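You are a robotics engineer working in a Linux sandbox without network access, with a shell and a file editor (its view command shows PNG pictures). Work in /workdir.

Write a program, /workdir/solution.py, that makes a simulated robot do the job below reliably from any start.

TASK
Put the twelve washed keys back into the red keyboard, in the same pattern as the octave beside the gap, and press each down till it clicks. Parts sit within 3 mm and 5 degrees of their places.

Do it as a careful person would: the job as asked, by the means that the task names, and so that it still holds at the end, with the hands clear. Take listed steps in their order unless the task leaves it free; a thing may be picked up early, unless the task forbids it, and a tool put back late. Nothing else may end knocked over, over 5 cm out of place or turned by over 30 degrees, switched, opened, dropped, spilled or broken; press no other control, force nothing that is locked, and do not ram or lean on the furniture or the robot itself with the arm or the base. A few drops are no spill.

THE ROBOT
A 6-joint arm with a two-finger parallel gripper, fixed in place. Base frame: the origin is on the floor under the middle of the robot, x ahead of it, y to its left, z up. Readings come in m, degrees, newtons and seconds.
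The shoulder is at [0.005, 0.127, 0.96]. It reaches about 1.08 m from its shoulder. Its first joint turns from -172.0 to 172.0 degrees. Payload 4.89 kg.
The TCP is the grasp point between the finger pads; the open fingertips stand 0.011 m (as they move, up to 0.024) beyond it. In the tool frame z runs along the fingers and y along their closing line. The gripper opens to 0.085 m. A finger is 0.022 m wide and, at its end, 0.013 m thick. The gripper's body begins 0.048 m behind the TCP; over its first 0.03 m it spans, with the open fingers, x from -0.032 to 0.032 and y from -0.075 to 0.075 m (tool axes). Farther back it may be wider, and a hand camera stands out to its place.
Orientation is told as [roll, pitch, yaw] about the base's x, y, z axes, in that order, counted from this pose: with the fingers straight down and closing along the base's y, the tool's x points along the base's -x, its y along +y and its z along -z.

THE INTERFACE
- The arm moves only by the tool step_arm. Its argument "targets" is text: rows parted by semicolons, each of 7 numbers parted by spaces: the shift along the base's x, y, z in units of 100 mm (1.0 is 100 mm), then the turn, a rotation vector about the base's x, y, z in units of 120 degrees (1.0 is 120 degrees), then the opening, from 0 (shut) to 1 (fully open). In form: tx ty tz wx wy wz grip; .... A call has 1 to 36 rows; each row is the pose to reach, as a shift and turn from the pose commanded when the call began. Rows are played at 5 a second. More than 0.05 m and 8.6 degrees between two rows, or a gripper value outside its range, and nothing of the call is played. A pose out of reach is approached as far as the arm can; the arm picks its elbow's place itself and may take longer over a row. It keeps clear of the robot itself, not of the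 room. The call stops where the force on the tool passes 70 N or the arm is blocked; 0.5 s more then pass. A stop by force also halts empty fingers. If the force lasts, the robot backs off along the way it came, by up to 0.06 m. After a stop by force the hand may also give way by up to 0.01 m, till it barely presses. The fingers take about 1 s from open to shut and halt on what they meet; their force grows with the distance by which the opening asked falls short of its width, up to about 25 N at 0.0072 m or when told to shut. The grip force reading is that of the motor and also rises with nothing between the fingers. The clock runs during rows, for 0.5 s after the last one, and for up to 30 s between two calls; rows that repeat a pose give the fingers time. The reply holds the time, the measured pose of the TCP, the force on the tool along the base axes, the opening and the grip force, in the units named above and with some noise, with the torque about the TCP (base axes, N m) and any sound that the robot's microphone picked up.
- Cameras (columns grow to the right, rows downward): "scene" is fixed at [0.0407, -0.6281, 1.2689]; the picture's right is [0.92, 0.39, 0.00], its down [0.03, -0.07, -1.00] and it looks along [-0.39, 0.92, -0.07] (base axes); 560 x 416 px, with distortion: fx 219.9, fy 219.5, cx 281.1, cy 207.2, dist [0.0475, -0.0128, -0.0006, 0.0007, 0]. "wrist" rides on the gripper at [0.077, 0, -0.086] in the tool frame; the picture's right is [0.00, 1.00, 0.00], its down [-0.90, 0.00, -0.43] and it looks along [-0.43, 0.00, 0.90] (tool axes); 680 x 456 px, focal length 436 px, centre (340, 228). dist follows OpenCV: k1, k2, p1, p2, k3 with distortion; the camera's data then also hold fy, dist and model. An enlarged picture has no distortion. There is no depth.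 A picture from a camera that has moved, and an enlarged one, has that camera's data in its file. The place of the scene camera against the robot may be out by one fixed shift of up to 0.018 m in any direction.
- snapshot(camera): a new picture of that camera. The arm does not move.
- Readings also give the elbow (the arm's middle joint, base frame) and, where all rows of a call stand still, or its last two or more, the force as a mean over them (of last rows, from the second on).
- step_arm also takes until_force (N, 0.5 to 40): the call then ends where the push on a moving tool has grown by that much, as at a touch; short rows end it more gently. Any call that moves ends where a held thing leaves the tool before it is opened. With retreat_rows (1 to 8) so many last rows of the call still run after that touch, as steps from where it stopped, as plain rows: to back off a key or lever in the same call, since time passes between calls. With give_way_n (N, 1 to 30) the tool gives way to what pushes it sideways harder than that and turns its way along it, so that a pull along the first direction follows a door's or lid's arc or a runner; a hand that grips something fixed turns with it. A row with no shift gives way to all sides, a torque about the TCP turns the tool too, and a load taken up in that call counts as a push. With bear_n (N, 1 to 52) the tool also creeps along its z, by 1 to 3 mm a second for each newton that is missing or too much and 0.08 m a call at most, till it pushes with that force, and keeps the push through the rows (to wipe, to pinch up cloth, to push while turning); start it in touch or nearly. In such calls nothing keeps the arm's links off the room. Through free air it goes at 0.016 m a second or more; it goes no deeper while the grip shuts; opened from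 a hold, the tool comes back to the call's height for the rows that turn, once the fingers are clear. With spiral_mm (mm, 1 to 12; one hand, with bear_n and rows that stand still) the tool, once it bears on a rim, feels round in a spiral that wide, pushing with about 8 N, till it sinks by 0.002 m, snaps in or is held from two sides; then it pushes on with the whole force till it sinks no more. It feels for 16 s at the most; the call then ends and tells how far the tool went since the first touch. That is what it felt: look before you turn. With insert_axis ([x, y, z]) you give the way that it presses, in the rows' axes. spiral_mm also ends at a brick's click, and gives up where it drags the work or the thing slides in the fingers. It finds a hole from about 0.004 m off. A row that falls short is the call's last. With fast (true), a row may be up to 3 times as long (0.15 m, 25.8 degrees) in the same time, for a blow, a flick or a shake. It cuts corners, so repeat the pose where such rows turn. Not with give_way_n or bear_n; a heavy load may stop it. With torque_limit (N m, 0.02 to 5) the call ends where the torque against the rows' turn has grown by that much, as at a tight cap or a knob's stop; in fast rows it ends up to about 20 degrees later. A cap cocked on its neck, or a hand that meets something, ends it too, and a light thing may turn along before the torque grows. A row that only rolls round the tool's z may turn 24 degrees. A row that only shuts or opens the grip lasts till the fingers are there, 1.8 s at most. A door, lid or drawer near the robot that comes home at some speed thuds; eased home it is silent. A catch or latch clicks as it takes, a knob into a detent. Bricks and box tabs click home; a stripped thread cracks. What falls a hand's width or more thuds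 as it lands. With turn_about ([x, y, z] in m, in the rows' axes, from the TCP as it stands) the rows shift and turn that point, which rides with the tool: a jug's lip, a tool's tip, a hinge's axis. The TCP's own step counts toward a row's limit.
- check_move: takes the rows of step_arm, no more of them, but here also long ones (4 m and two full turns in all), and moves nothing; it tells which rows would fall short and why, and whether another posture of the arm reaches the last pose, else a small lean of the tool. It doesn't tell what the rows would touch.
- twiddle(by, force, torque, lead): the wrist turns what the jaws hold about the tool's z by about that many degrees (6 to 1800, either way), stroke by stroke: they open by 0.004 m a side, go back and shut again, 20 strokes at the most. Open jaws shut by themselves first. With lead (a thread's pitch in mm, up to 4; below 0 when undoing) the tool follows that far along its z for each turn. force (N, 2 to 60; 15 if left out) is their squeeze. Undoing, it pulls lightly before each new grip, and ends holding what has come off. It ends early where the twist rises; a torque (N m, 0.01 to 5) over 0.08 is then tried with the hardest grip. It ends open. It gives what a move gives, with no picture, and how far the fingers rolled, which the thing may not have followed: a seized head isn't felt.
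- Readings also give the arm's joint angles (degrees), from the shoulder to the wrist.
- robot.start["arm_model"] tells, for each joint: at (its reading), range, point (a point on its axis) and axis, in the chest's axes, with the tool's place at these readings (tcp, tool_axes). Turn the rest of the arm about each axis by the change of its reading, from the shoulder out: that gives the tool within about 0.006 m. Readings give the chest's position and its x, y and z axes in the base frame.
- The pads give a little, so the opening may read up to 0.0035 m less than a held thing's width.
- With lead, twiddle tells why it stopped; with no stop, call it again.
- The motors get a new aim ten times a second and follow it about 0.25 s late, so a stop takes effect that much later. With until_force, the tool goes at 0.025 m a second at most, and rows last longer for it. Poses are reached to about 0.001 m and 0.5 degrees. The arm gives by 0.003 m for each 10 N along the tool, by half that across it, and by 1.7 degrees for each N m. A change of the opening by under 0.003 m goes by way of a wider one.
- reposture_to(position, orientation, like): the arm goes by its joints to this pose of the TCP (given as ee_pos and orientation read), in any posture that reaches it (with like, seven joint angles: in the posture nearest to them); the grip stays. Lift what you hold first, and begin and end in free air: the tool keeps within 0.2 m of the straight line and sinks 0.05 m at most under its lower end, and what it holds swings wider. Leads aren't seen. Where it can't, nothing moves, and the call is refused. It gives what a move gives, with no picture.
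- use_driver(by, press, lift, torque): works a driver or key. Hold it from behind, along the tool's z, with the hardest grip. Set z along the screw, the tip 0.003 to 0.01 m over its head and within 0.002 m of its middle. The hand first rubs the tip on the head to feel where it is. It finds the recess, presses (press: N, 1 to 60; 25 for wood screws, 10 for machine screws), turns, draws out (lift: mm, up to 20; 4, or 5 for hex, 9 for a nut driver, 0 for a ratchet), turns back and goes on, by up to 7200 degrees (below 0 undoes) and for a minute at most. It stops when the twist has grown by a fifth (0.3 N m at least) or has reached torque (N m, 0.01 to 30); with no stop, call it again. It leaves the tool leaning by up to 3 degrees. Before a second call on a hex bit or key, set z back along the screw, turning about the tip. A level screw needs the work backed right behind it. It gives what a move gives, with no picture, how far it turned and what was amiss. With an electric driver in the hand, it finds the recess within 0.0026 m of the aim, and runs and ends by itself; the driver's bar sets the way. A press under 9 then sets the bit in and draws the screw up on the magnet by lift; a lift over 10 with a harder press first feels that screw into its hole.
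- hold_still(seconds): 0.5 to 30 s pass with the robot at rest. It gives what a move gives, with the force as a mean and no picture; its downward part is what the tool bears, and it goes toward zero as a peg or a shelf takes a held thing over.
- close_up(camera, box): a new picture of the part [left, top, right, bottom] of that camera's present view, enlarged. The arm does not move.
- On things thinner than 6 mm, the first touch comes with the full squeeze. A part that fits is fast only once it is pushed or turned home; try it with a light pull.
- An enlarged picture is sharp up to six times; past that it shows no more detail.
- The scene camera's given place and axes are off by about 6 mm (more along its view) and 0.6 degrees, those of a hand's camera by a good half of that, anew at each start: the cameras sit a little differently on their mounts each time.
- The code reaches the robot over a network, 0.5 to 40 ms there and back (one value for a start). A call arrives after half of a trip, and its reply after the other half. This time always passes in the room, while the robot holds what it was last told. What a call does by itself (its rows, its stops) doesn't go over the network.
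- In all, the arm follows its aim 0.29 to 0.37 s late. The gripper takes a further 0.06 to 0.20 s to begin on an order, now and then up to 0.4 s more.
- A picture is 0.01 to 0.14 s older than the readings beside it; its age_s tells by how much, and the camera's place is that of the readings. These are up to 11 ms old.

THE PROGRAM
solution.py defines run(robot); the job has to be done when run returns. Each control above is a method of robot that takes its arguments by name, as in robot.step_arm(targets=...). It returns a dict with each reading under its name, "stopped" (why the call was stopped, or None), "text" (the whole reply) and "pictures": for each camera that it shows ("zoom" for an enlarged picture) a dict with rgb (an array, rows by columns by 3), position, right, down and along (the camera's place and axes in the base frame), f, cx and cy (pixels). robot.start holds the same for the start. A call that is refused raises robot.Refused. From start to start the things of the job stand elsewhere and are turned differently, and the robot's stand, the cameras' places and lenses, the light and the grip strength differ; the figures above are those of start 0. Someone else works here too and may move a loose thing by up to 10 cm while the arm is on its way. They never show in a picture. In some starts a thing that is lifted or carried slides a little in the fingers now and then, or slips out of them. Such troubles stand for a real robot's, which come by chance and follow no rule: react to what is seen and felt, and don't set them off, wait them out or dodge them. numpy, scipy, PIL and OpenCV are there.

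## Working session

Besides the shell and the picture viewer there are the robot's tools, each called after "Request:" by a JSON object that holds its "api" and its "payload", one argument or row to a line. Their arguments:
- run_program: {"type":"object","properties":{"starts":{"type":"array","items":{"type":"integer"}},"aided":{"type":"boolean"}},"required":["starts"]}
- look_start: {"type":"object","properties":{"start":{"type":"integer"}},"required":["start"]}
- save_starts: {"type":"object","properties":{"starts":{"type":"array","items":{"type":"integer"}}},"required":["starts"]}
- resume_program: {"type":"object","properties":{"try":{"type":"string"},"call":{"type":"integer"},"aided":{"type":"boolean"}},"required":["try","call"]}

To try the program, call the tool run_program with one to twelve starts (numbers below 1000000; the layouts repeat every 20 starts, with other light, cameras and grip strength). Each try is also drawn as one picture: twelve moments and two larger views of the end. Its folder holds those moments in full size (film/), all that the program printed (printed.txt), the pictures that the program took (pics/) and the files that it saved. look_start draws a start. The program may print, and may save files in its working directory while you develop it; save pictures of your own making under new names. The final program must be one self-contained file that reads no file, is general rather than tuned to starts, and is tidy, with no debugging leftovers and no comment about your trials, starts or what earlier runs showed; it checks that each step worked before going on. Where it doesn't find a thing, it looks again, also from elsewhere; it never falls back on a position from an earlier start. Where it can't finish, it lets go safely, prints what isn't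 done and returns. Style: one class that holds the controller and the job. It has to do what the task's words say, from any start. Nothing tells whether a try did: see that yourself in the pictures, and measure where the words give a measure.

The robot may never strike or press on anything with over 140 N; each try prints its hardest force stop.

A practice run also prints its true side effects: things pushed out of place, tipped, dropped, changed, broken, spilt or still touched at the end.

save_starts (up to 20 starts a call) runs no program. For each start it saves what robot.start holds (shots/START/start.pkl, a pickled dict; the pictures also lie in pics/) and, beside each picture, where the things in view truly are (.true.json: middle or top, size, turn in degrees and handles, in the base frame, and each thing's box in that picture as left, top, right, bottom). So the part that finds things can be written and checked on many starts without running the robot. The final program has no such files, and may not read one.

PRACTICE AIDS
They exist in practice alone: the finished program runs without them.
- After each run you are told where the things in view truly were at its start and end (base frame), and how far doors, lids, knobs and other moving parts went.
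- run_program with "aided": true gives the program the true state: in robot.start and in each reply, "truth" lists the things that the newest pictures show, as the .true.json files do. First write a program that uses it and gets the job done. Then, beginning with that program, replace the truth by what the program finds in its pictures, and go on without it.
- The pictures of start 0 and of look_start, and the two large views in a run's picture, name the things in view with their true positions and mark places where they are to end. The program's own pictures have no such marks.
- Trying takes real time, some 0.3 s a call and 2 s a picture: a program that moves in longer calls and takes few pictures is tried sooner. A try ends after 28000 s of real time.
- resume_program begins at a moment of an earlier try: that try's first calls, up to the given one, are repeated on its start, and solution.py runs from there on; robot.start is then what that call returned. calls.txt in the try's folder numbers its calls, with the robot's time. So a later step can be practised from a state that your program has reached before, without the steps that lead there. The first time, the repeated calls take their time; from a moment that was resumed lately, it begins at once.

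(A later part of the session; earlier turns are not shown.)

Request:
{"api": "run_program", "payload": {
  "starts": [9,3,18],
  "aided": true
}}

```text
start 9: the program ran to its end; ended at 243 s after 184 calls; force stops 0; side effects: none; picture: runs/018_start9/film.png
truly, at the start (base frame, m): practice keyboard middle [0.139, 0.792, 0.75], turned -48.0 degrees; red dot key middle [0.361, 0.542, 0.734], turned -45.0 degrees; orange dot key middle [0.517, 0.387, 0.734], turned -45.0 degrees; yellow dot key middle [0.424, 0.48, 0.734], turned -45.0 degrees; green dot key middle [0.486, 0.418, 0.734], turned -45.0 degrees; blue dot key middle [0.33, 0.573, 0.734], turned -45.0 degrees; purple dot key middle [0.455, 0.449, 0.734], turned -45.0 degrees; pink dot key middle [0.392, 0.511, 0.734], turned -45.0 degrees; black key middle [0.429, 0.641, 0.739], turned -45.0 degrees; black key middle [0.468, 0.602, 0.739], turned -45.0 degrees; black key middle [0.507, 0.564, 0.739], turned -45.0 degrees; black key middle [0.546, 0.525, 0.739], turned -45.0 degrees; black key middle [0.585, 0.486, 0.739], turned -45.0 degrees; drying tray middle [0.456, 0.513, 0.726], turned -45.0 degrees; valve guard middle [0.605, 0.159, 0.747], turned 45.0 degrees
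truly, at the end (base frame, m): practice keyboard middle [0.139, 0.792, 0.75], turned -48.0 degrees; red dot key middle [0.143, 0.746, 0.758], turned -48.0 degrees; orange dot key middle [0.389, 0.51, 0.754], turned -46.0 degrees; yellow dot key middle [0.424, 0.48, 0.734], turned -45.0 degrees; green dot key middle [0.486, 0.418, 0.734], turned -45.0 degrees; blue dot key middle [0.204, 0.679, 0.767], turned -48.0 degrees; purple dot key middle [0.225, 0.655, 0.766], turned 41.0 degrees; pink dot key middle [0.392, 0.511, 0.734], turned -45.0 degrees; black key middle [0.371, 0.686, 0.726], turned 132.0 degrees; black key middle [0.379, 0.65, 0.739], turned -44.0 degrees; black key middle [0.3, 0.621, 0.726], turned 130.0 degrees; black key middle [0.546, 0.525, 0.739], turned -45.0 degrees; black key middle [0.585, 0.486, 0.739], turned -45.0 degrees; drying tray middle [0.456, 0.513, 0.726], turned -45.0 degrees; keyboard leaflet middle [0.369, 0.942, 0.853], turned -44.0 degrees

start 3: the program ran to its end; ended at 227 s after 185 calls; force stops 0; side effects: none; picture: runs/018_start3/film.png
truly, at the start (base frame, m): practice keyboard middle [0.053, 0.761, 0.75], turned -44.0 degrees; red dot key middle [0.255, 0.507, 0.734], turned -45.0 degrees; orange dot key middle [0.411, 0.351, 0.734], turned -45.0 degrees; yellow dot key middle [0.317, 0.445, 0.734], turned -45.0 degrees; green dot key middle [0.38, 0.383, 0.734], turned -45.0 degrees; blue dot key middle [0.224, 0.538, 0.734], turned -45.0 degrees; purple dot key middle [0.349, 0.414, 0.734], turned -45.0 degrees; pink dot key middle [0.286, 0.476, 0.734], turned -45.0 degrees; black key middle [0.323, 0.606, 0.739], turned -45.0 degrees; black key middle [0.362, 0.567, 0.739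], turned -45.0 degrees; black key middle [0.401, 0.528, 0.739], turned -45.0 degrees; black key middle [0.44, 0.489, 0.739], turned -45.0 degrees; black key middle [0.479, 0.45, 0.739], turned -45.0 degrees; drying tray middle [0.35, 0.477, 0.726], turned -45.0 degrees; keyboard leaflet middle [0.224, 0.933, 0.853], turned -42.0 degrees
truly, at the end (base frame, m): practice keyboard middle [0.053, 0.761, 0.75], turned -44.0 degrees; red dot key middle [0.255, 0.507, 0.734], turned -45.0 degrees; orange dot key middle [0.411, 0.351, 0.734], turned -45.0 degrees; yellow dot key middle [0.317, 0.445, 0.734], turned -45.0 degrees; green dot key middle [0.18, 0.593, 0.77], turned -45.0 degrees; blue dot key middle [0.194, 0.573, 0.75], turned -45.0 degrees; purple dot key middle [0.142, 0.637, 0.755], turned -44.0 degrees; pink dot key middle [0.2, 0.576, 0.73], turned 133.0 degrees; black key middle [0.322, 0.607, 0.739], turned -43.0 degrees; black key middle [0.365, 0.565, 0.739], turned -42.0 degrees; black key middle [0.341, 0.582, 0.73], turned 131.0 degrees; black key middle [0.139, 0.642, 0.765], turned -44.0 degrees; black key middle [0.425, 0.486, 0.739], turned -45.0 degrees; drying tray middle [0.35, 0.477, 0.726], turned -45.0 degrees; keyboard leaflet middle [0.224, 0.933, 0.853], turned -42.0 degrees

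start 18: the program ran to its end; ended at 243 s after 190 calls; force stops 0; side effects: none; picture: runs/018_start18/film.png
truly, at the start (base frame, m): practice keyboard middle [0.614, 0.666, 0.75], turned -85.0 degrees; red dot key middle [0.589, 0.328, 0.734], turned -90.0 degrees; orange dot key middle [0.589, 0.108, 0.734], turned -90.0 degrees; yellow dot key middle [0.589, 0.24, 0.734], turned -90.0 degrees; green dot key middle [0.589, 0.152, 0.734], turned -90.0 degrees; blue dot key middle [0.589, 0.372, 0.734], turned -90.0 degrees; purple dot key middle [0.589, 0.196, 0.734], turned -90.0 degrees; pink dot key middle [0.589, 0.284, 0.734], turned -90.0 degrees; black key middle [0.707, 0.35, 0.739], turned -90.0 degrees; black key middle [0.707, 0.295, 0.739], turned -90.0 degrees; black key middle [0.707, 0.24, 0.739], turned -90.0 degrees; black key middle [0.707, 0.185, 0.739], turned -90.0 degrees; black key middle [0.707, 0.13, 0.739], turned -90.0 degrees; drying tray middle [0.635, 0.24, 0.726], turned -90.0 degrees; valve guard middle [0.49, -0.115, 0.747], turned 0.0 degrees; bulbous rectifier valve middle [0.568, -0.21, 0.802], turned -60.0 degrees
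truly, at the end (base frame, m): practice keyboard middle [0.614, 0.666, 0.75], turned -85.0 degrees; red dot key middle [0.589, 0.328, 0.734], turned -90.0 degrees; orange dot key middle [0.59, 0.511, 0.756], turned -85.0 degrees; yellow dot key middle [0.59, 0.232, 0.735], turned 149.0 degrees; green dot key middle [0.591, 0.268, 0.735], turned 114.0 degrees; blue dot key middle [0.589, 0.384, 0.734], turned -90.0 degrees; purple dot key middle [0.589, 0.196, 0.734], turned -90.0 degrees; pink dot key middle [0.59, 0.292, 0.734], turned -93.0 degrees; black key middle [0.707, 0.35, 0.739], turned -90.0 degrees; black key middle [0.663, 0.42, 0.739], turned 77.0 degrees; black key middle [0.707, 0.24, 0.739], turned -90.0 degrees; black key middle [0.624, 0.55, 0.767], turned -89.0 degrees; black key middle [0.666, 0.424, 0.726], turned 93.0 degrees; drying tray middle [0.635, 0.24, 0.726], turned -90.0 degrees; keyboard leaflet middle [0.876, 0.61, 0.853], turned -90.0 degrees
```

```bash
cd /workdir; ls; ls dev; ls runs 2>/dev/null | tail -30; cat dev/build.sh; wc -l dev/*.py
```

```text
dev
pics
runs
shots
solution.py
start0
base.py
build.sh
dbg.py
exp009.py
exp_drop.py
m004.npy
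mont.py
p1.py
p2.py
show.py
sol.py
stat.py
t1.py
t10.py
t11.py
t12.py
t13.py
t2.py
t3.py
t4.py
t5.py
t6.py
t7.py
t8.py
t9.py
vis0.py
004_start7
005_start7
006_start7
007_start7
008_start7
009_start7
010_start4
011_start4
012_start7
013_start7
014_start0
014_start1
014_start2
014_start3
014_start5
014_start7
015_start1
015_start2
016_start1
017_start0
017_start1
017_start2
017_start3
017_start5
017_start6
017_start8
017_start9
018_start18
018_start3
018_start9
#!/bin/sh
cd /workdir; cat dev/p1.py dev/p2.py > dev/sol.py
if [ "$1" = final ]; then cp dev/sol.py solution.py; else cat dev/sol.py dev/dbg.py > solution.py; fi
python3 -c "import ast;ast.parse(open('/workdir/solution.py').read())"
    62 dev/base.py
    72 dev/dbg.py
    99 dev/exp009.py
   891 dev/exp_drop.py
    11 dev/mont.py
   330 dev/p1.py
   459 dev/p2.py
    22 dev/show.py
   789 dev/sol.py
    16 dev/stat.py
    32 dev/t1.py
    16 dev/t10.py
    17 dev/t11.py
    21 dev/t12.py
    17 dev/t13.py
    51 dev/t2.py
    15 dev/t3.py
    18 dev/t4.py
    29 dev/t5.py
     6 dev/t6.py
    23 dev/t7.py
    14 dev/t8.py
    27 dev/t9.py
    52 dev/vis0.py
  3089 total
```

```bash
cd /workdir/dev; cat p1.py
```

```text
"""Puts the twelve washed keys back into the red practice keyboard.

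Lengths are in mm, angles in degrees, poses are 4 x 4 matrices. The keyboard and each key have the
axes x (towards the high notes), y (towards the rear) and z (up). A white key's origin is the middle
of its dot, a black key's the middle of its top, the keyboard's that of the gap's C when it is home.
"""
from itertools import permutations
from types import SimpleNamespace

import cv2
import numpy as np
from scipy.ndimage import gaussian_filter1d
from scipy.optimize import least_squares
from scipy.spatial.transform import Rotation

# The keyboard and its keys.
NOTES = "CDEFGAB"
DOT_HUES = (0, 27, 55, 125, 215, 275, 335)
PITCH, DOT_RADIUS = 23.5, 8.55
HEAD_HALF, FRONT, SHOULDER, REAR, WHITE_HEIGHT = 11.1, -17.5, 30.0, 116.8, 20.0
TAILS = dict(C=(-11.1, 2.15), D=(-6.6, 6.6), E=(-2.15, 11.1), F=(-11.1, 0.9),
             G=(-7.55, 4.45), A=(-4.45, 7.55), B=(-0.9, 11.1))
BLACK_SLOTS = {"C#": 9.4, "D#": 37.6, "F#": 78.9, "G#": 105.75, "A#": 132.6}
BLACK_ROW, BLACK_RISE, BLACK_HEIGHT = 74.75, 10.3, 30.3
FIXED_DOTS = (-7, -6, -5, -4, -3, -2, -1, 7)
POST_HEIGHT = 10.0
DESK_GUESS = 740.0

# The hand.
TOOL_DOWN = np.diag([-1.0, 1.0, -1.0])
FULL_OPENING, TIP = 85.0, 24.2

# The way of working.
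LOOKOUT_HEIGHT = 1060.0
TRAVEL_CLEARANCE = 33.0
TRAY_LEVEL = -32.0
CALIBRATION_VIEWS = ((-80, 220, 50, 0, 0), (-60, 240, 0, 0, 25), (0, 280, 0, 30, 0), (0, 280, 0, -5, 0),
                     (-60, 240, 0, 0, -25), (-80, 220, -50, 0, 0))
SEARCH_PLACES = ((400, 0), (400, 110), (-450, 0), (-450, 110), (0, 50), (600, 50), (-650, 50))


def pose(position=(0, 0, 0), axes=np.eye(3)):
    result = np.eye(4)
    result[:3, :3], result[:3, 3] = axes, position
    return result


def turn(order, *angles):
    return Rotation.from_euler(order, angles if len(angles) > 1 else angles[0], degrees=True).as_matrix()


def nudge(step):
    """The pose that shifts by step[:3] and turns by the rotation vector step[3:]."""
    return pose(step[:3], Rotation.from_rotvec(step[3:], degrees=True).as_matrix())


def offset(start, end):
    """The step, in the axes of start, that nudges start into end."""
    between = np.linalg.inv(start) @ end
    return np.r_[between[:3, 3], Rotation.from_matrix(between[:3, :3]).as_rotvec(degrees=True)]


def apply(transform, points):
    return np.asarray(points, float) @ transform[:3, :3].T + transform[:3, 3]


def heading(vector):
    return np.degrees(np.arctan2(vector[1], vector[0]))


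def wrap(angle):
    return (angle + 180) % 360 - 180


def box(xs, ys, zs):
    return np.array([(x, y, z) for x in xs for y in ys for z in zs], float)


def project(view, points):
    local = (np.asarray(points, float) - view.pose[:3, 3]) @ view.pose[:3, :3]
    return local[..., :2] / np.maximum(local[..., 2:], 1.0) * view.f + view.centre


def on_level(view, pixels, z):
    """Where the rays through these pixels meet the level plane at height z."""
    flat = (np.asarray(pixels, float) - view.centre) / view.f
    rays = np.concatenate([flat, np.ones_like(flat[..., :1])], -1) @ view.pose[:3, :3].T
    return view.pose[:3, 3] + rays * (z - view.pose[2, 3]) / np.minimum(rays[..., 2:], -0.02)


def sample(image, pixels):
    grid = np.asarray(pixels, np.float32)
    rows = grid.reshape(-1, grid.shape[-2], 2)
    values = cv2.remap(image, rows, None, cv2.INTER_LINEAR, borderMode=cv2.BORDER_REPLICATE)
    return values.reshape(grid.shape[:-1] + image.shape[2:])


def unhidden(view, pixels):
    """Which of these pixels lie in the picture and beside the fingers."""
    height, width = view.free.shape
    x, y = np.moveaxis(np.round(pixels).astype(int), -1, 0)
    inside = (x > 1) & (x < width - 2) & (y > 1) & (y < height - 2)
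    return inside & (view.free[np.clip(y, 0, height - 1), np.clip(x, 0, width - 1)] > 0)


def finger_parts(opening):
    """The corners of boxes round the fingers and their links, in the tool's axes."""
    tip, inner = TIP - 13.3 * ((opening - 10) / 75) ** 2, opening / 2
    parts = []
    for side in (-1, 1):
        parts.append(box((-11.5, 11.5), (side * (inner - 0.3), side * (inner + 14.5)), (tip + 0.5, tip - 45)))
        parts.append(box((-15, 19), (side * (inner + 1), side * (inner + 36)), (tip - 36, tip - 70)))
    return parts


def make_view(picture, tool, mount, opening):
    rgb = picture["rgb"].astype(np.float32)
    view = SimpleNamespace(rgb=rgb, low=rgb.min(2), high=rgb.max(2), f=picture["f"], tool=tool, pose=tool @ mount,
                           centre=np.array([picture["cx"], picture["cy"]]) - 0.5,
                           free=np.ones(rgb.shape[:2], np.uint8))
    for part in finger_parts(opening):
        cv2.fillConvexPoly(view.free, cv2.convexHull(np.round(project(view, apply(tool, part))).astype(np.int32)), 0)
    return view


def loft(rings, white):
    """A key's model from its outlines, top first: its faces, and points along each face's rim."""
    rings = np.array(rings, float)
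    levels, count = rings.shape[:2]
    corners = rings.reshape(-1, 3)
    faces = [list(range(count)), list(range(levels * count - 1, (levels - 1) * count - 1, -1))]
    for upper in range(0, (levels - 1) * count, count):
        for i in range(count):
            j = (i + 1) % count
            faces.append([upper + i, upper + count + i, upper + count + j, upper + j])
    normals = np.array([np.cross(corners[f], np.roll(corners[f], -1, 0)).sum(0) for f in faces])
    normals /= np.linalg.norm(normals, axis=1, keepdims=True)
    owner = {edge: n for n, face in enumerate(faces) for edge in zip(face, face[1:] + face[:1])}
    rim = []
    for (a, b), n in owner.items():
        length = np.linalg.norm(corners[b] - corners[a])
        along = (corners[b] - corners[a]) / length
        crease = n == 0 if white else n == 2 and normals[owner[b, a]][1] < -0.9
        for s in np.linspace(1.5, length - 1.5, int(length / (1.5 if length < 30 else 3.0))):
            rim.append([*(corners[a] + s * along), *along, *normals[n], *normals[owner[b, a]], crease])
    if white:
        for t in np.radians(np.arange(0, 360, 15)):
            c, s = np.cos(t), np.sin(t)
            rim.append([DOT_RADIUS * c, DOT_RADIUS * s, 0, s, -c, 0, 0, 0, 1, 0, 0, -1, True])
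    rim = np.array(rim)
    return SimpleNamespace(white=white, corners=corners, faces=faces, normals=normals, points=rim[:, :3],
                           along=rim[:, 3:6], normal=rim[:, 6:9], neighbour=rim[:, 9:12], crease=rim[:, 12] > 0)


def white_model(note):
    left, right = TAILS[note]
    outline = [(-HEAD_HALF, FRONT), (HEAD_HALF, FRONT)]
    outline += [(HEAD_HALF, SHOULDER), (right, SHOULDER)] if right < HEAD_HALF else []
    outline += [(right, REAR), (left, REAR)]
    outline += [(left, SHOULDER), (-HEAD_HALF, SHOULDER)] if left > -HEAD_HALF else []
    model = loft([[(x, y, z) for x, y in outline] for z in (0, -WHITE_HEIGHT)], True)
    model.grip = np.array([(left + right) / 2, 45.0, -10.5])
    model.width, model.height = right - left, WHITE_HEIGHT
    return model


def black_model():
    levels = ((5.15, -36.3, 0), (5.85, -42.35, -8.6), (6.15, -42.35, -BLACK_HEIGHT))
    model = loft([[(-x, y, z), (x, y, z), (x, 42.35, z), (-x, 42.35, z)] for x, y, z in levels], False)
    model.grip = np.array([0, 0, -12.0])
    model.width, model.height = 12.5, BLACK_HEIGHT
    return model


WHITE = {note: white_model(note) for note in NOTES}
BLACK = black_model()


def find_dots(view, z):
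    """The round, coloured stickers on white ground, taken to lie level at about height z."""
    smooth = cv2.GaussianBlur(view.low, (0, 0), 0.6)
    holes = []
    for level in range(40, 250, 12):
        contours, tree = cv2.findContours((smooth > level).astype(np.uint8), cv2.RETR_CCOMP, cv2.CHAIN_APPROX_NONE)
        for contour, links in zip(contours, tree[0] if contours else ()):
            if links[3] >= 0 and 20 <= len(contour) <= 400:
                middle, (short, long), _ = cv2.fitEllipse(contour)
                if short > max(7, 0.35 * long) and abs(cv2.contourArea(contour) / (np.pi / 4 * short * long) - 1) < 0.06:
                    holes.append((short, np.array(middle), contour[:, 0]))
    dots = []
    for size, middle, contour in sorted(holes, key=lambda hole: -hole[0]):
        if all(np.linalg.norm(dot.pixel - middle) > size / 2 for dot in dots):
            centre = on_level(view, middle, z)
            dot = measure_dot(view, centre, np.linalg.norm(on_level(view, contour, z) - centre, axis=1).mean())
            dots += [dot] if dot else []
    return dots


def measure_dot(view, centre, radius):
    """Fits a circle to a sticker's rim and reads its colour against the white round it."""
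    angles = np.linspace(0, 2 * np.pi, 48, endpoint=False)
    spokes = np.c_[np.cos(angles), np.sin(angles), np.zeros(48)]
    design = np.c_[spokes[:, :2], np.ones(48)]
    steps = np.linspace(0.8, 1.2, 21)
    for _ in range(3):
        colours = sample(view.rgb, project(view, centre + spokes[:, None] * steps[:, None] * radius))
        inner, outer = np.median(colours[:, 1], 0), np.median(colours[:, -2], 0)
        contrast = outer - inner
        if contrast @ contrast < 400:
            return None
        inked = np.clip((outer - colours) @ contrast / (contrast @ contrast), 0, 1)
        rim = (steps[0] + (inked[:, 1:] + inked[:, :-1]).sum(1) / 100) * radius
        weight = np.ones(48)
        for _ in range(4):
            circle = np.linalg.lstsq(design * weight[:, None], rim * weight, rcond=None)[0]
            miss = (rim - design @ circle) / radius
            weight = 1 / np.hypot(1, miss / 0.015)
        centre, radius = centre + [circle[0], circle[1], 0], circle[2]
    tint = inner / np.maximum(outer, 1)
    hue, saturation, _ = cv2.cvtColor(tint[None, None], cv2.COLOR_RGB2HSV)[0, 0]
    if np.median(abs(miss)) > 0.03 or saturation < 0.1 or outer.min() < 0.5 * outer.max():
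        return None
    return SimpleNamespace(pixel=project(view, centre), point=centre, radius=radius, hue=float(hue),
                           saturation=float(saturation), white=float(outer.min()))


def silhouette(view, model, where, least_facing=0.0):
    """The mask of those faces of a key that face the camera by more than this cosine."""
    mask = np.zeros(view.free.shape, np.uint8)
    corners = np.round(project(view, apply(where, model.corners)) * 16).astype(np.int32)
    eye = apply(np.linalg.inv(where), view.pose[:3, 3])
    for face, normal in zip(model.faces, model.normals):
        towards = eye - model.corners[face].mean(0)
        if normal @ towards > least_facing * np.linalg.norm(towards):
            cv2.fillPoly(mask, [corners[face]], 1, shift=4)
    return mask


def find_edges(view, model, where, span):
    """Seeks the key's edges within span pixels of where the model shows them.

    A black key's faces mirror the light when they are seen at a grazing angle, so they count as outside it.
    """
    towards = apply(np.linalg.inv(where), view.pose[:3, 3]) - model.points
    towards /= np.linalg.norm(towards, axis=1, keepdims=True)
    own, beyond = (model.normal * towards).sum(1), (model.neighbour * towards).sum(1)
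    seen = (own > 0) & (beyond <= 0) if model.white else (own > 0.16) & (beyond < 0.33)
    seen = (seen | model.crease & (own > 0.3)) & (abs((model.along * towards).sum(1)) < 0.92)
    points = model.points[seen]
    pixels = project(view, apply(where, points))
    along = project(view, apply(where, points + model.along[seen])) - pixels
    outward = along[:, ::-1] * [-1, 1] / np.maximum(np.linalg.norm(along, axis=1, keepdims=True), 1e-6)
    mask = silhouette(view, model, where, 0 if model.white else 0.33)
    clear = sample(mask, (pixels + 2.5 * outward)[None])[0] == 0
    keep = (clear | model.crease[seen]) & unhidden(view, pixels + 2 * outward) & unhidden(view, pixels - 2 * outward)
    points, pixels, outward = points[keep], pixels[keep], outward[keep]
    if not keep.any():
        return points, pixels, outward, np.zeros(0)
    steps = np.arange(-span - 3, span + 3.1, 0.5)
    grey = sample(view.low if model.white else view.high, pixels[:, None] + steps[:, None] * outward[:, None])
    slope = gaussian_filter1d(grey, 1.4, axis=1, order=1) * (-2 if model.white else 2)
    peaks = (slope >= np.roll(slope, 1, 1)) & (slope >= np.roll(slope, -1, 1)) & (abs(steps) <= span)
    best = np.argmax(peaks * np.sqrt(np.maximum(slope, 0)) * np.exp(-(steps / span) ** 2), 1).clip(1, len(steps) - 2)
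    before, at, after = (slope[np.arange(len(best)), best + k] for k in (-1, 0, 1))
    shift = steps[best] + np.clip(0.25 * (after - before) / np.maximum(2 * at - before - after, 1e-6), -0.25, 0.25)
    strength = np.clip(at / (10 if model.white else 5), 0, 1) * peaks[np.arange(len(best)), best]
    return points, pixels + shift[:, None] * outward, outward, strength


def fit_key(views, model, guess, doubt, spans=(6, 4, 3, 2, 2)):
    """Moves a key's model onto its edges; doubt is the guess's uncertainty, as a step about the grip.

    Returns the pose and the share of the model's edges that the pictures bear out.
    """
    about, back = guess @ pose(model.grip), pose(-model.grip)
    step, share = np.zeros(6), 0.0
    for span in spans:
        edges = [(view, *find_edges(view, model, about @ nudge(step) @ back, span)) for view in views]
        strength = np.concatenate([edge[4] for edge in edges])
        if len(strength) < 20:
            return guess, 0.0

        def misses(trial):
            where = about @ nudge(trial) @ back
            return np.concatenate([((project(view, apply(where, points)) - found) * outward).sum(1)
                                   for view, points, found, outward, _ in edges])

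        miss = misses(step)
        slopes = np.stack([(misses(step + 0.01 * unit) - miss) / 0.01 for unit in np.eye(6)], 1)
        change, prior = np.zeros(6), np.diag(1 / np.square(doubt))
        for scale in (1.0, 0.5, 0.25, 0.25):
            weight = strength * 100 / len(miss) / (1 + ((miss + slopes @ change) / (scale * span)) ** 2) ** 2
            change = -np.linalg.solve(slopes.T * weight @ slopes + prior, slopes.T @ (weight * miss) + prior @ step)
        step = step + change
        share = np.mean((abs(miss + slopes @ change) < 0.9) & (strength > 0.4))
    return about @ nudge(step) @ back, share


def white_from_dot(view, dot, note):
    """A first pose for the white key that bears this dot: the way in which its tail shows best."""
    left, right = TAILS[note]
    inside = [(x, y, 0) for x in (left + 2, (left + right) / 2, right - 2) for y in np.arange(14, REAR, 5)]
    inside += [(x, y, 0) for x in (-9, 9) for y in (-15, -11, 12, 17, 22, 27)]
    outside = [(x, y, 0) for x in (left - 4, right + 4) for y in np.arange(SHOULDER + 5, REAR, 5)]
    outside += [(x, FRONT - 4, 0) for x in (-8, -4, 0, 4, 8)] + [((left + right) / 2, REAR + 4, 0)]
    trials = [pose(dot.point, turn("z", angle)) for angle in range(360)]
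    score = 0
    for points, sign, weight in ((inside, 1, 2), (outside, -1, 1)):
        pixels = project(view, np.array([apply(trial, points) for trial in trials]))
        light = np.minimum(sample(view.low, pixels) / dot.white, 1) - 0.7
        score = score + sign * weight * (light * unhidden(view, pixels)).mean(1)
    return trials[int(np.argmax(score))]


def dark_bars(view, z):
    """First poses, both ways round, for black keys that stand with their tops at height z."""
    smooth = cv2.GaussianBlur(view.high, (0, 0), 0.8)
    bars = []
    for level in (22, 28, 35, 43, 52, 63, 76, 92):
        mask = cv2.morphologyEx((smooth < level).astype(np.uint8) & view.free, cv2.MORPH_OPEN, np.ones((3, 3)))
        for contour in cv2.findContours(mask, cv2.RETR_LIST, cv2.CHAIN_APPROX_SIMPLE)[0]:
            if cv2.contourArea(contour) < 250:
                continue
            flat = on_level(view, contour[:, 0], z - BLACK_HEIGHT / 2)[:, :2].astype(np.float32)
            middle, (a, b), angle = cv2.minAreaRect(flat)
            short, long, angle = (a, b, angle) if a < b else (b, a, angle + 90)
            if 75 < long < 130 and 8 < short < 50 and cv2.contourArea(flat) > 0.65 * a * b:
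                if all(np.linalg.norm(bar[:2, 3] - middle) > 3 for bar in bars):
                    bars.append(pose([*middle, z], turn("z", angle)))
    return bars
```

```bash
cd /workdir/dev; cat p2.py
```

```text
def note_of(dot):
    return NOTES[int(np.argmin(abs(wrap(dot.hue - np.array(DOT_HUES)))))]


def find_dot_row(view, indices):
    """The keyboard's pose from the row of dots that have these indices, or None."""
    dots = find_dots(view, DESK_GUESS)
    points = np.array([complex(*dot.point[:2]) for dot in dots])
    notes = np.array([NOTES.index(note_of(dot)) for dot in dots])
    indices, best = np.array(indices), (4, None)
    for a, b in permutations(range(len(dots)), 2):
        if notes[a] < notes[b]:
            step = (points[b] - points[a]) / (notes[b] - notes[a])
            if 0.6 < abs(step) / PITCH < 1.5:
                places = (points - points[a]) / step + notes[a] - 7
                index = np.round(places.real).astype(int)
                in_row = (abs(places - index) < 0.2) & (index % 7 == notes)
                known = in_row & np.isin(index, indices)
                if known.sum() - 2 * (in_row & ~known).sum() > best[0]:
                    best = known.sum() - 2 * (in_row & ~known).sum(), np.polyfit(index[known], points[known], 1)
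    if best[1] is None:
        return None
    step, origin = best[1]
    eye = view.pose[:3, 3]
    return pose(eye + ([origin.real, origin.imag, DESK_GUESS] - eye) * PITCH / abs(step),
                turn("z", np.angle(step, deg=True)))


def red_patches(view):
    """The middles of the keyboard-sized red patches at about desk height, the largest first."""
    red, green, blue = np.moveaxis(cv2.GaussianBlur(view.rgb, (0, 0), 0.8), 2, 0)
    mask = ((green < 0.45 * red) & (blue > 0.55 * green) & (blue < 0.55 * red) & (red > 35)).astype(np.uint8)
    count, labels = cv2.connectedComponents(cv2.dilate(mask, np.ones((5, 5))))
    patches = []
    for label in range(1, count):
        pixels = np.argwhere((labels == label) & (mask > 0))[:, ::-1]
        points = on_level(view, pixels, DESK_GUESS)
        middle = (np.percentile(points, 5, 0) + np.percentile(points, 95, 0)) / 2
        area = len(pixels) * (np.linalg.norm(middle - view.pose[:3, 3]) / view.f) ** 2
        if area > 1000 and 300 < np.hypot(*middle[:2]) < 1300:
            patches.append((area, middle))
    return [middle for _, middle in sorted(patches, key=lambda patch: -patch[0])]


def camera_pose(picture):
    axes = Rotation.from_matrix(np.array([picture["right"], picture["down"], picture["along"]]).T).as_matrix()
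    return pose(np.array(picture["position"]) * 1000, axes)


def scene_view(picture):
    lens = np.array([[picture["f"], 0, picture["cx"]], [0, picture.get("fy", picture["f"]), picture["cy"]], [0, 0, 1]])
    rgb = cv2.undistort(picture["rgb"], lens, np.array(picture.get("dist", np.zeros(5)), float))
    return SimpleNamespace(rgb=rgb.astype(np.float32), f=picture["f"], centre=lens[:2, 2], pose=camera_pose(picture))


def raised(where, height):
    return pose((0, 0, height)) @ where


def seat(slot):
    """The pose, in the keyboard's axes, of the key that is home in this slot."""
    if slot in BLACK_SLOTS:
        return pose((BLACK_SLOTS[slot], BLACK_ROW, BLACK_RISE))
    return pose((PITCH * NOTES.index(slot), 0, 0))


def fingers_at(point):
    """The tool's pose, in a key's axes, with the fingertips at this point and the camera at the key's front."""
    return pose(np.add(point, (0, 0, TIP)), np.array([[0, -1, 0], [-1, 0, 0], [0, 0, -1]]))


class Setback(Exception):
    """A step did not work out."""


class KeyFitter:
    """Drives the arm and does the job."""

    def __init__(self, robot):
        self.robot, self.reply = robot, robot.start
        self.opening = FULL_OPENING
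        self.axis = np.array(robot.start["arm_model"]["point"][0][:2]) * 1000 + \
            np.array(robot.start["chest position"][:2]) * 1000
        self.given_mount = np.linalg.inv(self.tool) @ camera_pose(robot.start["pictures"]["wrist"])
        self.mount = self.given_mount
        self.keyboard = None
        self.loose = []
        self.held = None
        self.home = []
        self.clicks = 0

    # The arm.

    @property
    def tool(self):
        return pose(np.array(self.reply["ee_pos"]) * 1000, turn("xyz", *self.reply["orientation"]) @ TOOL_DOWN)

    @property
    def gap(self):
        return self.reply["opening"] * 1000

    def bearing(self, point):
        return heading(point[:2] - self.axis)

    def rows(self, steps):
        return "; ".join(" ".join(f"{value:.5f}" for value in (*step[:3] / 100, *step[3:] / 120,
                                                               self.opening / FULL_OPENING)) for step in steps)

    def play(self, steps, **options):
        """Plays steps (shift and rotation vector from the pose at the start); tells whether all were played."""
        self.reply = self.robot.step_arm(targets=self.rows(np.array(steps, float)), **options)
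        self.clicks += any(word in str(self.reply.get("heard")) for word in ("snap", "click"))
        return not self.reply["stopped"]

    def path(self, target, pace):
        """Straight steps to the target, turning the way round that the last joint allows."""
        start = self.tool
        swing = wrap(self.bearing(target[:3, 3]) - self.bearing(start[:3, 3]))
        spin = heading(target[:3, 1]) - heading(start[:3, 1])
        wrist = self.reply["joint angles"][-1] + swing
        spin = wrist - wrap(wrist - spin)
        lean = Rotation.from_matrix(turn("z", -spin) @ target[:3, :3] @ start[:3, :3].T).as_rotvec(degrees=True)
        shift = target[:3, 3] - start[:3, 3]
        count = int(max(np.linalg.norm(shift) / pace, (abs(spin) + np.linalg.norm(lean)) / 8)) + 1
        return [pose(s * shift, turn("z", s * spin) @ Rotation.from_rotvec(s * lean, degrees=True).as_matrix())
                for s in np.arange(count + 1) / count]

    def can_reach(self, target):
        path = self.path(target, 120)
        steps = [offset(path[0], where) for where in path[:0:-max(1, len(path) // 8)][::-1]]
        return "would fall short" not in self.robot.check_move(targets=self.rows(np.array(steps)))["text"]

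    def move(self, target, pace=40.0, within=6.0):
        for _ in range(4):
            path = self.path(target, pace)
            for first in range(0, len(path) - 1, 20):
                start = path[first]
                steps = [np.r_[where[:3, 3] - start[:3, 3], offset(np.eye(4), where @ np.linalg.inv(start))[3:]]
                         for where in path[first + 1:first + 21]]
                if not self.play(steps + steps[-1:] * 3):
                    raise Setback(f"the arm was stopped: {self.reply['stopped']}")
            miss = offset(self.tool, target)
            if np.linalg.norm(miss[:3]) < within and np.linalg.norm(miss[3:]) < 2:
                return
        raise Setback("a place is out of the arm's reach")

    def align(self, target, across=0.3, along=0.5):
        """Moves to the target, again and again till the arm's scatter leaves it close enough."""
        for attempt in range(12):
            self.move(raised(target, attempt % 2))
            miss = abs(offset(target, self.tool)) / (1 + attempt / 12)
            if miss[0] < along and miss[1] < across and miss[3:].max() < 0.4:
                return

    def lift_to(self, z):
        """Goes straight up, unless the tool is that high already."""
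        for _ in range(3):
            rise = z - self.tool[2, 3]
            if rise < 1.5:
                return
            steps = [(0, 0, dz, 0, 0, 0) for dz in np.linspace(0, rise, int(rise / 20) + 2)[1:]]
            if not self.play(steps):
                raise Setback(f"the arm was stopped: {self.reply['stopped']}")

    def lower_to(self, z, force, pace=2.0):
        """Goes straight down to this height or to a touch; tells whether it touched."""
        for attempt in range(6):
            start = self.tool[2, 3]
            count = int(np.clip((start - z) / pace + 1, 1, 36))
            if self.play([(0, 0, dz, 0, 0, 0) for dz in np.linspace(0, min(z - start, 0), count + 1)[1:]], until_force=force):
                return False
            if "left the tool" in self.reply["stopped"]:
                raise Setback("the key slipped out of the fingers")
            if attempt and start - self.tool[2, 3] < 1:
                break
        return True

    def set_fingers(self, opening):
        self.opening = float(np.clip(opening, 0, FULL_OPENING))
        self.play(np.zeros((3, 6)))

    def travel(self, target):
        """Goes to the target at a height where the hand and its key clear the keyboard."""
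        z = max(self.safe_height(), target[2, 3])
        self.lift_to(z)
        self.move(raised(target, z - target[2, 3]))
        if z > target[2, 3] + 1:
            self.move(target)

    def safe_height(self):
        hanging = TIP if self.held is None else apply(self.held.pose, self.held.model.corners)[:, 2].max()
        return self.keyboard[2, 3] + TRAVEL_CLEARANCE + max(hanging, TIP)

    # Looking.

    def look(self):
        picture = self.robot.snapshot(camera="wrist")["pictures"]["wrist"]
        tool = pose(self.tool[:3, 3], camera_pose(picture)[:3, :3] @ self.given_mount[:3, :3].T)
        return make_view(picture, tool, self.mount, self.gap)

    def viewpoint(self, point, distance, swing=0.0, lean=0.0, roll=0.0):
        """The tool's pose that shows the point above the fingers, from the robot's side."""
        axes = turn("ZYX", self.bearing(point) + swing, -lean, roll) @ TOOL_DOWN
        return pose(point - axes @ apply(self.mount, (0, -0.15 * distance, distance)), axes)

    def look_from_above(self, point):
        """A wide view of the point, from over everything that stands on the desk."""
        self.lift_to(LOOKOUT_HEIGHT)
        while abs(swing := wrap(self.bearing(point) - self.bearing(self.tool[:3, 3]))) > 60:
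            yaw = self.bearing(self.tool[:3, 3]) + 50 * np.sign(swing)
            self.move(pose((*self.axis, LOOKOUT_HEIGHT), turn("z", yaw)) @ pose((500, 0, 0), TOOL_DOWN))
        for lean in (0, 10, 20, 30, 40):
            near, far = (self.viewpoint(point, distance, lean=lean) for distance in (0, 1))
            target = self.viewpoint(point, (LOOKOUT_HEIGHT - near[2, 3]) / (far[2, 3] - near[2, 3]), lean=lean)
            if self.can_reach(target):
                self.move(target)
                break
        return self.look()

    # The keyboard.

    def dot_indices(self):
        return [*FIXED_DOTS, *(NOTES.index(slot) for slot in self.home if slot in NOTES)]

    def find_keyboard(self):
        """Looks at whatever is red, then all round, till the row of coloured dots shows."""
        start = self.bearing(self.tool[:3, 3])
        places = [self.keyboard[:3, 3]] if self.keyboard is not None else []
        places += red_patches(scene_view(self.robot.snapshot(camera="scene")["pictures"]["scene"]))[:3]
        for yaw in sorted(range(-150, 151, 30), key=lambda yaw: abs(yaw - start)):
            places.append(np.array([*self.axis, DESK_GUESS]) + turn("z", yaw) @ (750, 0, 0))
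        for place in places:
            for _ in range(3):
                view = self.look_from_above(place)
                self.keyboard = find_dot_row(view, self.dot_indices())
                if self.keyboard is not None:
                    return view
                patches = red_patches(view)
                if not patches or np.linalg.norm(patches[0] - place) < 40:
                    break
                place = patches[0]
        raise Setback("the keyboard is nowhere to be seen")

    def match_dots(self, view):
        """The keyboard's dots that show where they should: their places on it, and their pixels."""
        places, pixels = [], []
        for dot in find_dots(view, self.keyboard[2, 3]):
            place = apply(np.linalg.inv(self.keyboard), dot.point)
            index = round(place[0] / PITCH)
            if index in self.dot_indices() and np.hypot(place[0] - index * PITCH, place[1]) < 10 \
                    and note_of(dot) == NOTES[index % 7] and abs(dot.radius - DOT_RADIUS) < 1:
                places.append((index * PITCH, 0, 0))
                pixels.append(dot.pixel)
        return np.reshape(places, (-1, 3)), np.reshape(pixels, (-1, 2))

    def calibrate(self, first_view):
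        """Finds the camera's true mount and the keyboard's pose together, from several sides."""
        sightings = [(first_view, *self.match_dots(first_view))]
        for x, distance, swing, lean, roll in CALIBRATION_VIEWS:
            point = apply(self.keyboard, (x, 0, 0))
            square = wrap(2 * (heading(self.keyboard[:, 1]) - self.bearing(point))) / 2
            for extra in (0, 15, 30):
                target = self.viewpoint(point, distance, square + swing, lean + extra, roll)
                if self.can_reach(target):
                    self.move(target)
                    view = self.look()
                    sightings.append((view, *self.match_dots(view)))
                    break
        if sum(len(places) >= 4 for _, places, _ in sightings) < 4:
            return False

        def solution(x):
            return self.given_mount @ nudge(x[:6]), self.keyboard @ pose(x[6:9], turn("z", x[9]))

        def misses(x):
            mount, keyboard = solution(x)
            for view, _, _ in sightings:
                view.pose = view.tool @ mount
            return np.concatenate([(project(view, apply(keyboard, places)) - pixels).ravel()
                                   for view, places, pixels in sightings] + [x[:3] / 30, x[3:6] / 5])

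        fit = least_squares(misses, np.zeros(10), loss="soft_l1", f_scale=0.3)
        if np.percentile(abs(fit.fun), 90) > 0.6:
            return False
        self.mount, self.keyboard = solution(fit.x)
        return True

    def track_keyboard(self, view):
        """Corrects the keyboard's place from a near view; tells whether it is still about where it was."""
        places, pixels = self.match_dots(view)
        if len(places) < 2:
            return False
        seen = apply(np.linalg.inv(self.keyboard), on_level(view, pixels, self.keyboard[2, 3]))
        shift = np.median(seen - places, 0)
        if np.linalg.norm(shift) > 1.5:
            return False
        self.keyboard = self.keyboard @ pose(shift)
        return True

    def locate_keyboard(self):
        for _ in range(3):
            if self.calibrate(self.find_keyboard()):
                return
        raise Setback("the keyboard could not be measured")

    # The loose keys.

    def rest_height(self, model):
        return self.keyboard[2, 3] + TRAY_LEVEL + model.height

    def in_keyboard(self, where):
        """Whether a key at this pose is one of those that sit in the keyboard."""
        x, y, _ = apply(np.linalg.inv(self.keyboard), where[:3, 3])
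        return -8 * PITCH < x < 8 * PITCH and FRONT - 10 < y < REAR

    def spot_keys(self, view):
        """The keys that stand upright on the tray or the desk in this view."""
        found = []
        for dot in find_dots(view, self.rest_height(WHITE["C"])):
            note = note_of(dot)
            if abs(dot.radius - DOT_RADIUS) < 1.2 and not self.in_keyboard(pose(dot.point)):
                where, share = fit_key([view], WHITE[note], white_from_dot(view, dot, note), (3, 3, 2, .2, .2, 3))
                found += [SimpleNamespace(model=WHITE[note], pose=where, share=share)] if share > 0.6 else []
        for bar in dark_bars(view, self.rest_height(BLACK)):
            if not self.in_keyboard(bar):
                where, share = self.fit_black(view, bar)
                if share > 0.8 and unhidden(view, project(view, apply(where, BLACK.points))).mean() > 0.6:
                    found.append(SimpleNamespace(model=BLACK, pose=where, share=share))
        keys = []
        for key in sorted(found, key=lambda key: -key.share):
            if not any(self.same_key(key, other) for other in keys):
                keys.append(key)
        return keys

    @staticmethod
    def fit_black(view, guess):
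        fits = [fit_key([view], BLACK, guess @ pose(axes=turn("z", angle)), (5, 5, 1, .2, .2, 5)) for angle in (0, 180)]
        return max(fits, key=lambda fit: fit[1] + 0.07 * (fit[0][:2, 1] @ view.pose[:2, 2] > 0))

    @staticmethod
    def same_key(one, other):
        near = abs(offset(one.pose, other.pose)[:2]) < (12, 50)
        return one.model is other.model and (one.model.white or near.all())

    def note_keys(self, view):
        keys = self.spot_keys(view)
        self.loose = [old for old in self.loose if not any(self.same_key(old, key) for key in keys)] + keys
        return keys

    def find_key(self, model):
        """The nearest known loose key of this kind; looks round the keyboard if there is none."""
        places = sorted((apply(self.keyboard, (x, y, 0)) for x, y in SEARCH_PLACES), key=lambda p: np.hypot(*p[:2]))
        while not (keys := [key for key in self.loose if key.model is model]):
            if not places:
                raise Setback("the key is nowhere to be seen")
            self.note_keys(self.look_from_above(places.pop(0)))
        whites = [key.pose[:3, 3] for key in self.loose if key.model.white]
        self.tray = np.mean(whites, 0) if len(whites) > 3 else getattr(self, "tray", self.keyboard[:3, 3])
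        return min(keys, key=lambda key: np.linalg.norm(key.pose[:3, 3] - self.tray))

    def pick(self, model):
        """Takes a key of this kind from where it stands."""
        self.opening = model.width + 10
        grip = fingers_at(model.grip)
        for _ in range(6):
            key = self.find_key(model)
            self.loose = [other for other in self.loose if other is not key]
            target = key.pose @ grip
            self.travel(raised(target, self.safe_height() - target[2, 3]))
            view = self.look()
            where, share = fit_key([view], model, key.pose, (3, 3, 1, .1, .1, 3), (12, 8, 5, 3, 2, 2))
            if share > 0.75:
                break
            self.note_keys(view)
        else:
            raise Setback("the key could not be made out from near")
        where = pose(where[:3, 3], turn("z", heading(where[:3, 0])))
        target = where @ grip
        self.align(raised(target, 5 - model.grip[2]), across=0.6, along=1.0)
        if self.lower_to(target[2, 3], force=5, pace=3):
            raise Setback("the fingers met something beside the key")
        self.set_fingers(0)
        if abs(self.gap - model.width) > 2:
            raise Setback("the fingers did not close on the key")
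        _, y, z = (np.linalg.inv(where) @ self.tool)[:3, 3]
        self.held = SimpleNamespace(model=model, pose=np.linalg.inv(fingers_at((model.grip[0], y, z - TIP))))

    # Putting a key in.

    def measure_held(self, view):
        """Finds how the key sits in the fingers."""
        model, guess = self.held.model, view.tool @ self.held.pose
        where, share = fit_key([view], model, guess, (.3, 4, 4, 5, .2, .3), (12, 8, 5, 3, 2, 2))
        if share < 0.5:
            raise Setback("the key does not show in the fingers")
        if (abs(offset(guess @ pose(model.grip), where @ pose(model.grip))[1:4]) < (1.2, 2, 1.5)).all():
            where, _ = fit_key([view], model, guess, (.3, .5, .03, .03, .03, .3))
        self.held.pose = np.linalg.inv(view.tool) @ where

    def insert(self, slot):
        """Lowers the held key onto its posts and lets go."""
        model = self.held.model
        for _ in range(4):
            goal = self.keyboard @ seat(slot) @ np.linalg.inv(self.held.pose)
            self.travel(raised(goal, self.safe_height() - goal[2, 3]) @ pose((0 if model.white else 15, 0, 0)))
            view = self.look()
            self.measure_held(view)
            if not self.track_keyboard(view):
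                self.locate_keyboard()
                continue
            goal = self.keyboard @ seat(slot) @ np.linalg.inv(self.held.pose)
            self.align(raised(goal, WHITE_HEIGHT + BLACK_RISE + 3))
            floor = self.keyboard[2, 3] + TIP + (0.7 if model.white else BLACK_RISE - 3)
            self.lower_to(floor, force=3)
            if self.tool[2, 3] - goal[2, 3] < POST_HEIGHT + 2:
                self.set_fingers(model.width + 4)
                self.held = None
                return
        raise Setback("the key would not go into its slot")

    def press(self, slot):
        """Presses the key with shut fingers till it clicks."""
        model = WHITE.get(slot, BLACK)
        x = model.grip[0] + {"C": 2, "F": 2, "E": -2, "B": -2}.get(slot, 0)
        for y, force in ((0, 12), (-25, 15), (35, 15), (0, 25)):
            top = self.keyboard @ seat(slot) @ fingers_at((x, model.grip[1] + y, 0))
            self.lift_to(top[2, 3] + POST_HEIGHT + 7)
            self.set_fingers(0)
            self.move(raised(top, POST_HEIGHT + 4))
            self.lower_to(top[2, 3] - force / 1.6, force, pace=1.5)
            if self.clicks:
                return
        raise Setback("the key did not click")

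    # The job.

    def fit(self, slot):
        self.pick(WHITE.get(slot, BLACK))
        self.clicks = 0
        self.insert(slot)
        self.press(slot)
        self.home.append(slot)

    def run(self):
        self.opening = 20
        try:
            self.locate_keyboard()
            for slot in (*NOTES, *BLACK_SLOTS):
                self.fit(slot)
        except Setback as setback:
            print(f"Stopped: {setback}.")
        self.lift_to(self.tool[2, 3] + 100)
        print("Keys home:", " ".join(self.home))


def run(robot):
    KeyFitter(robot).run()
```

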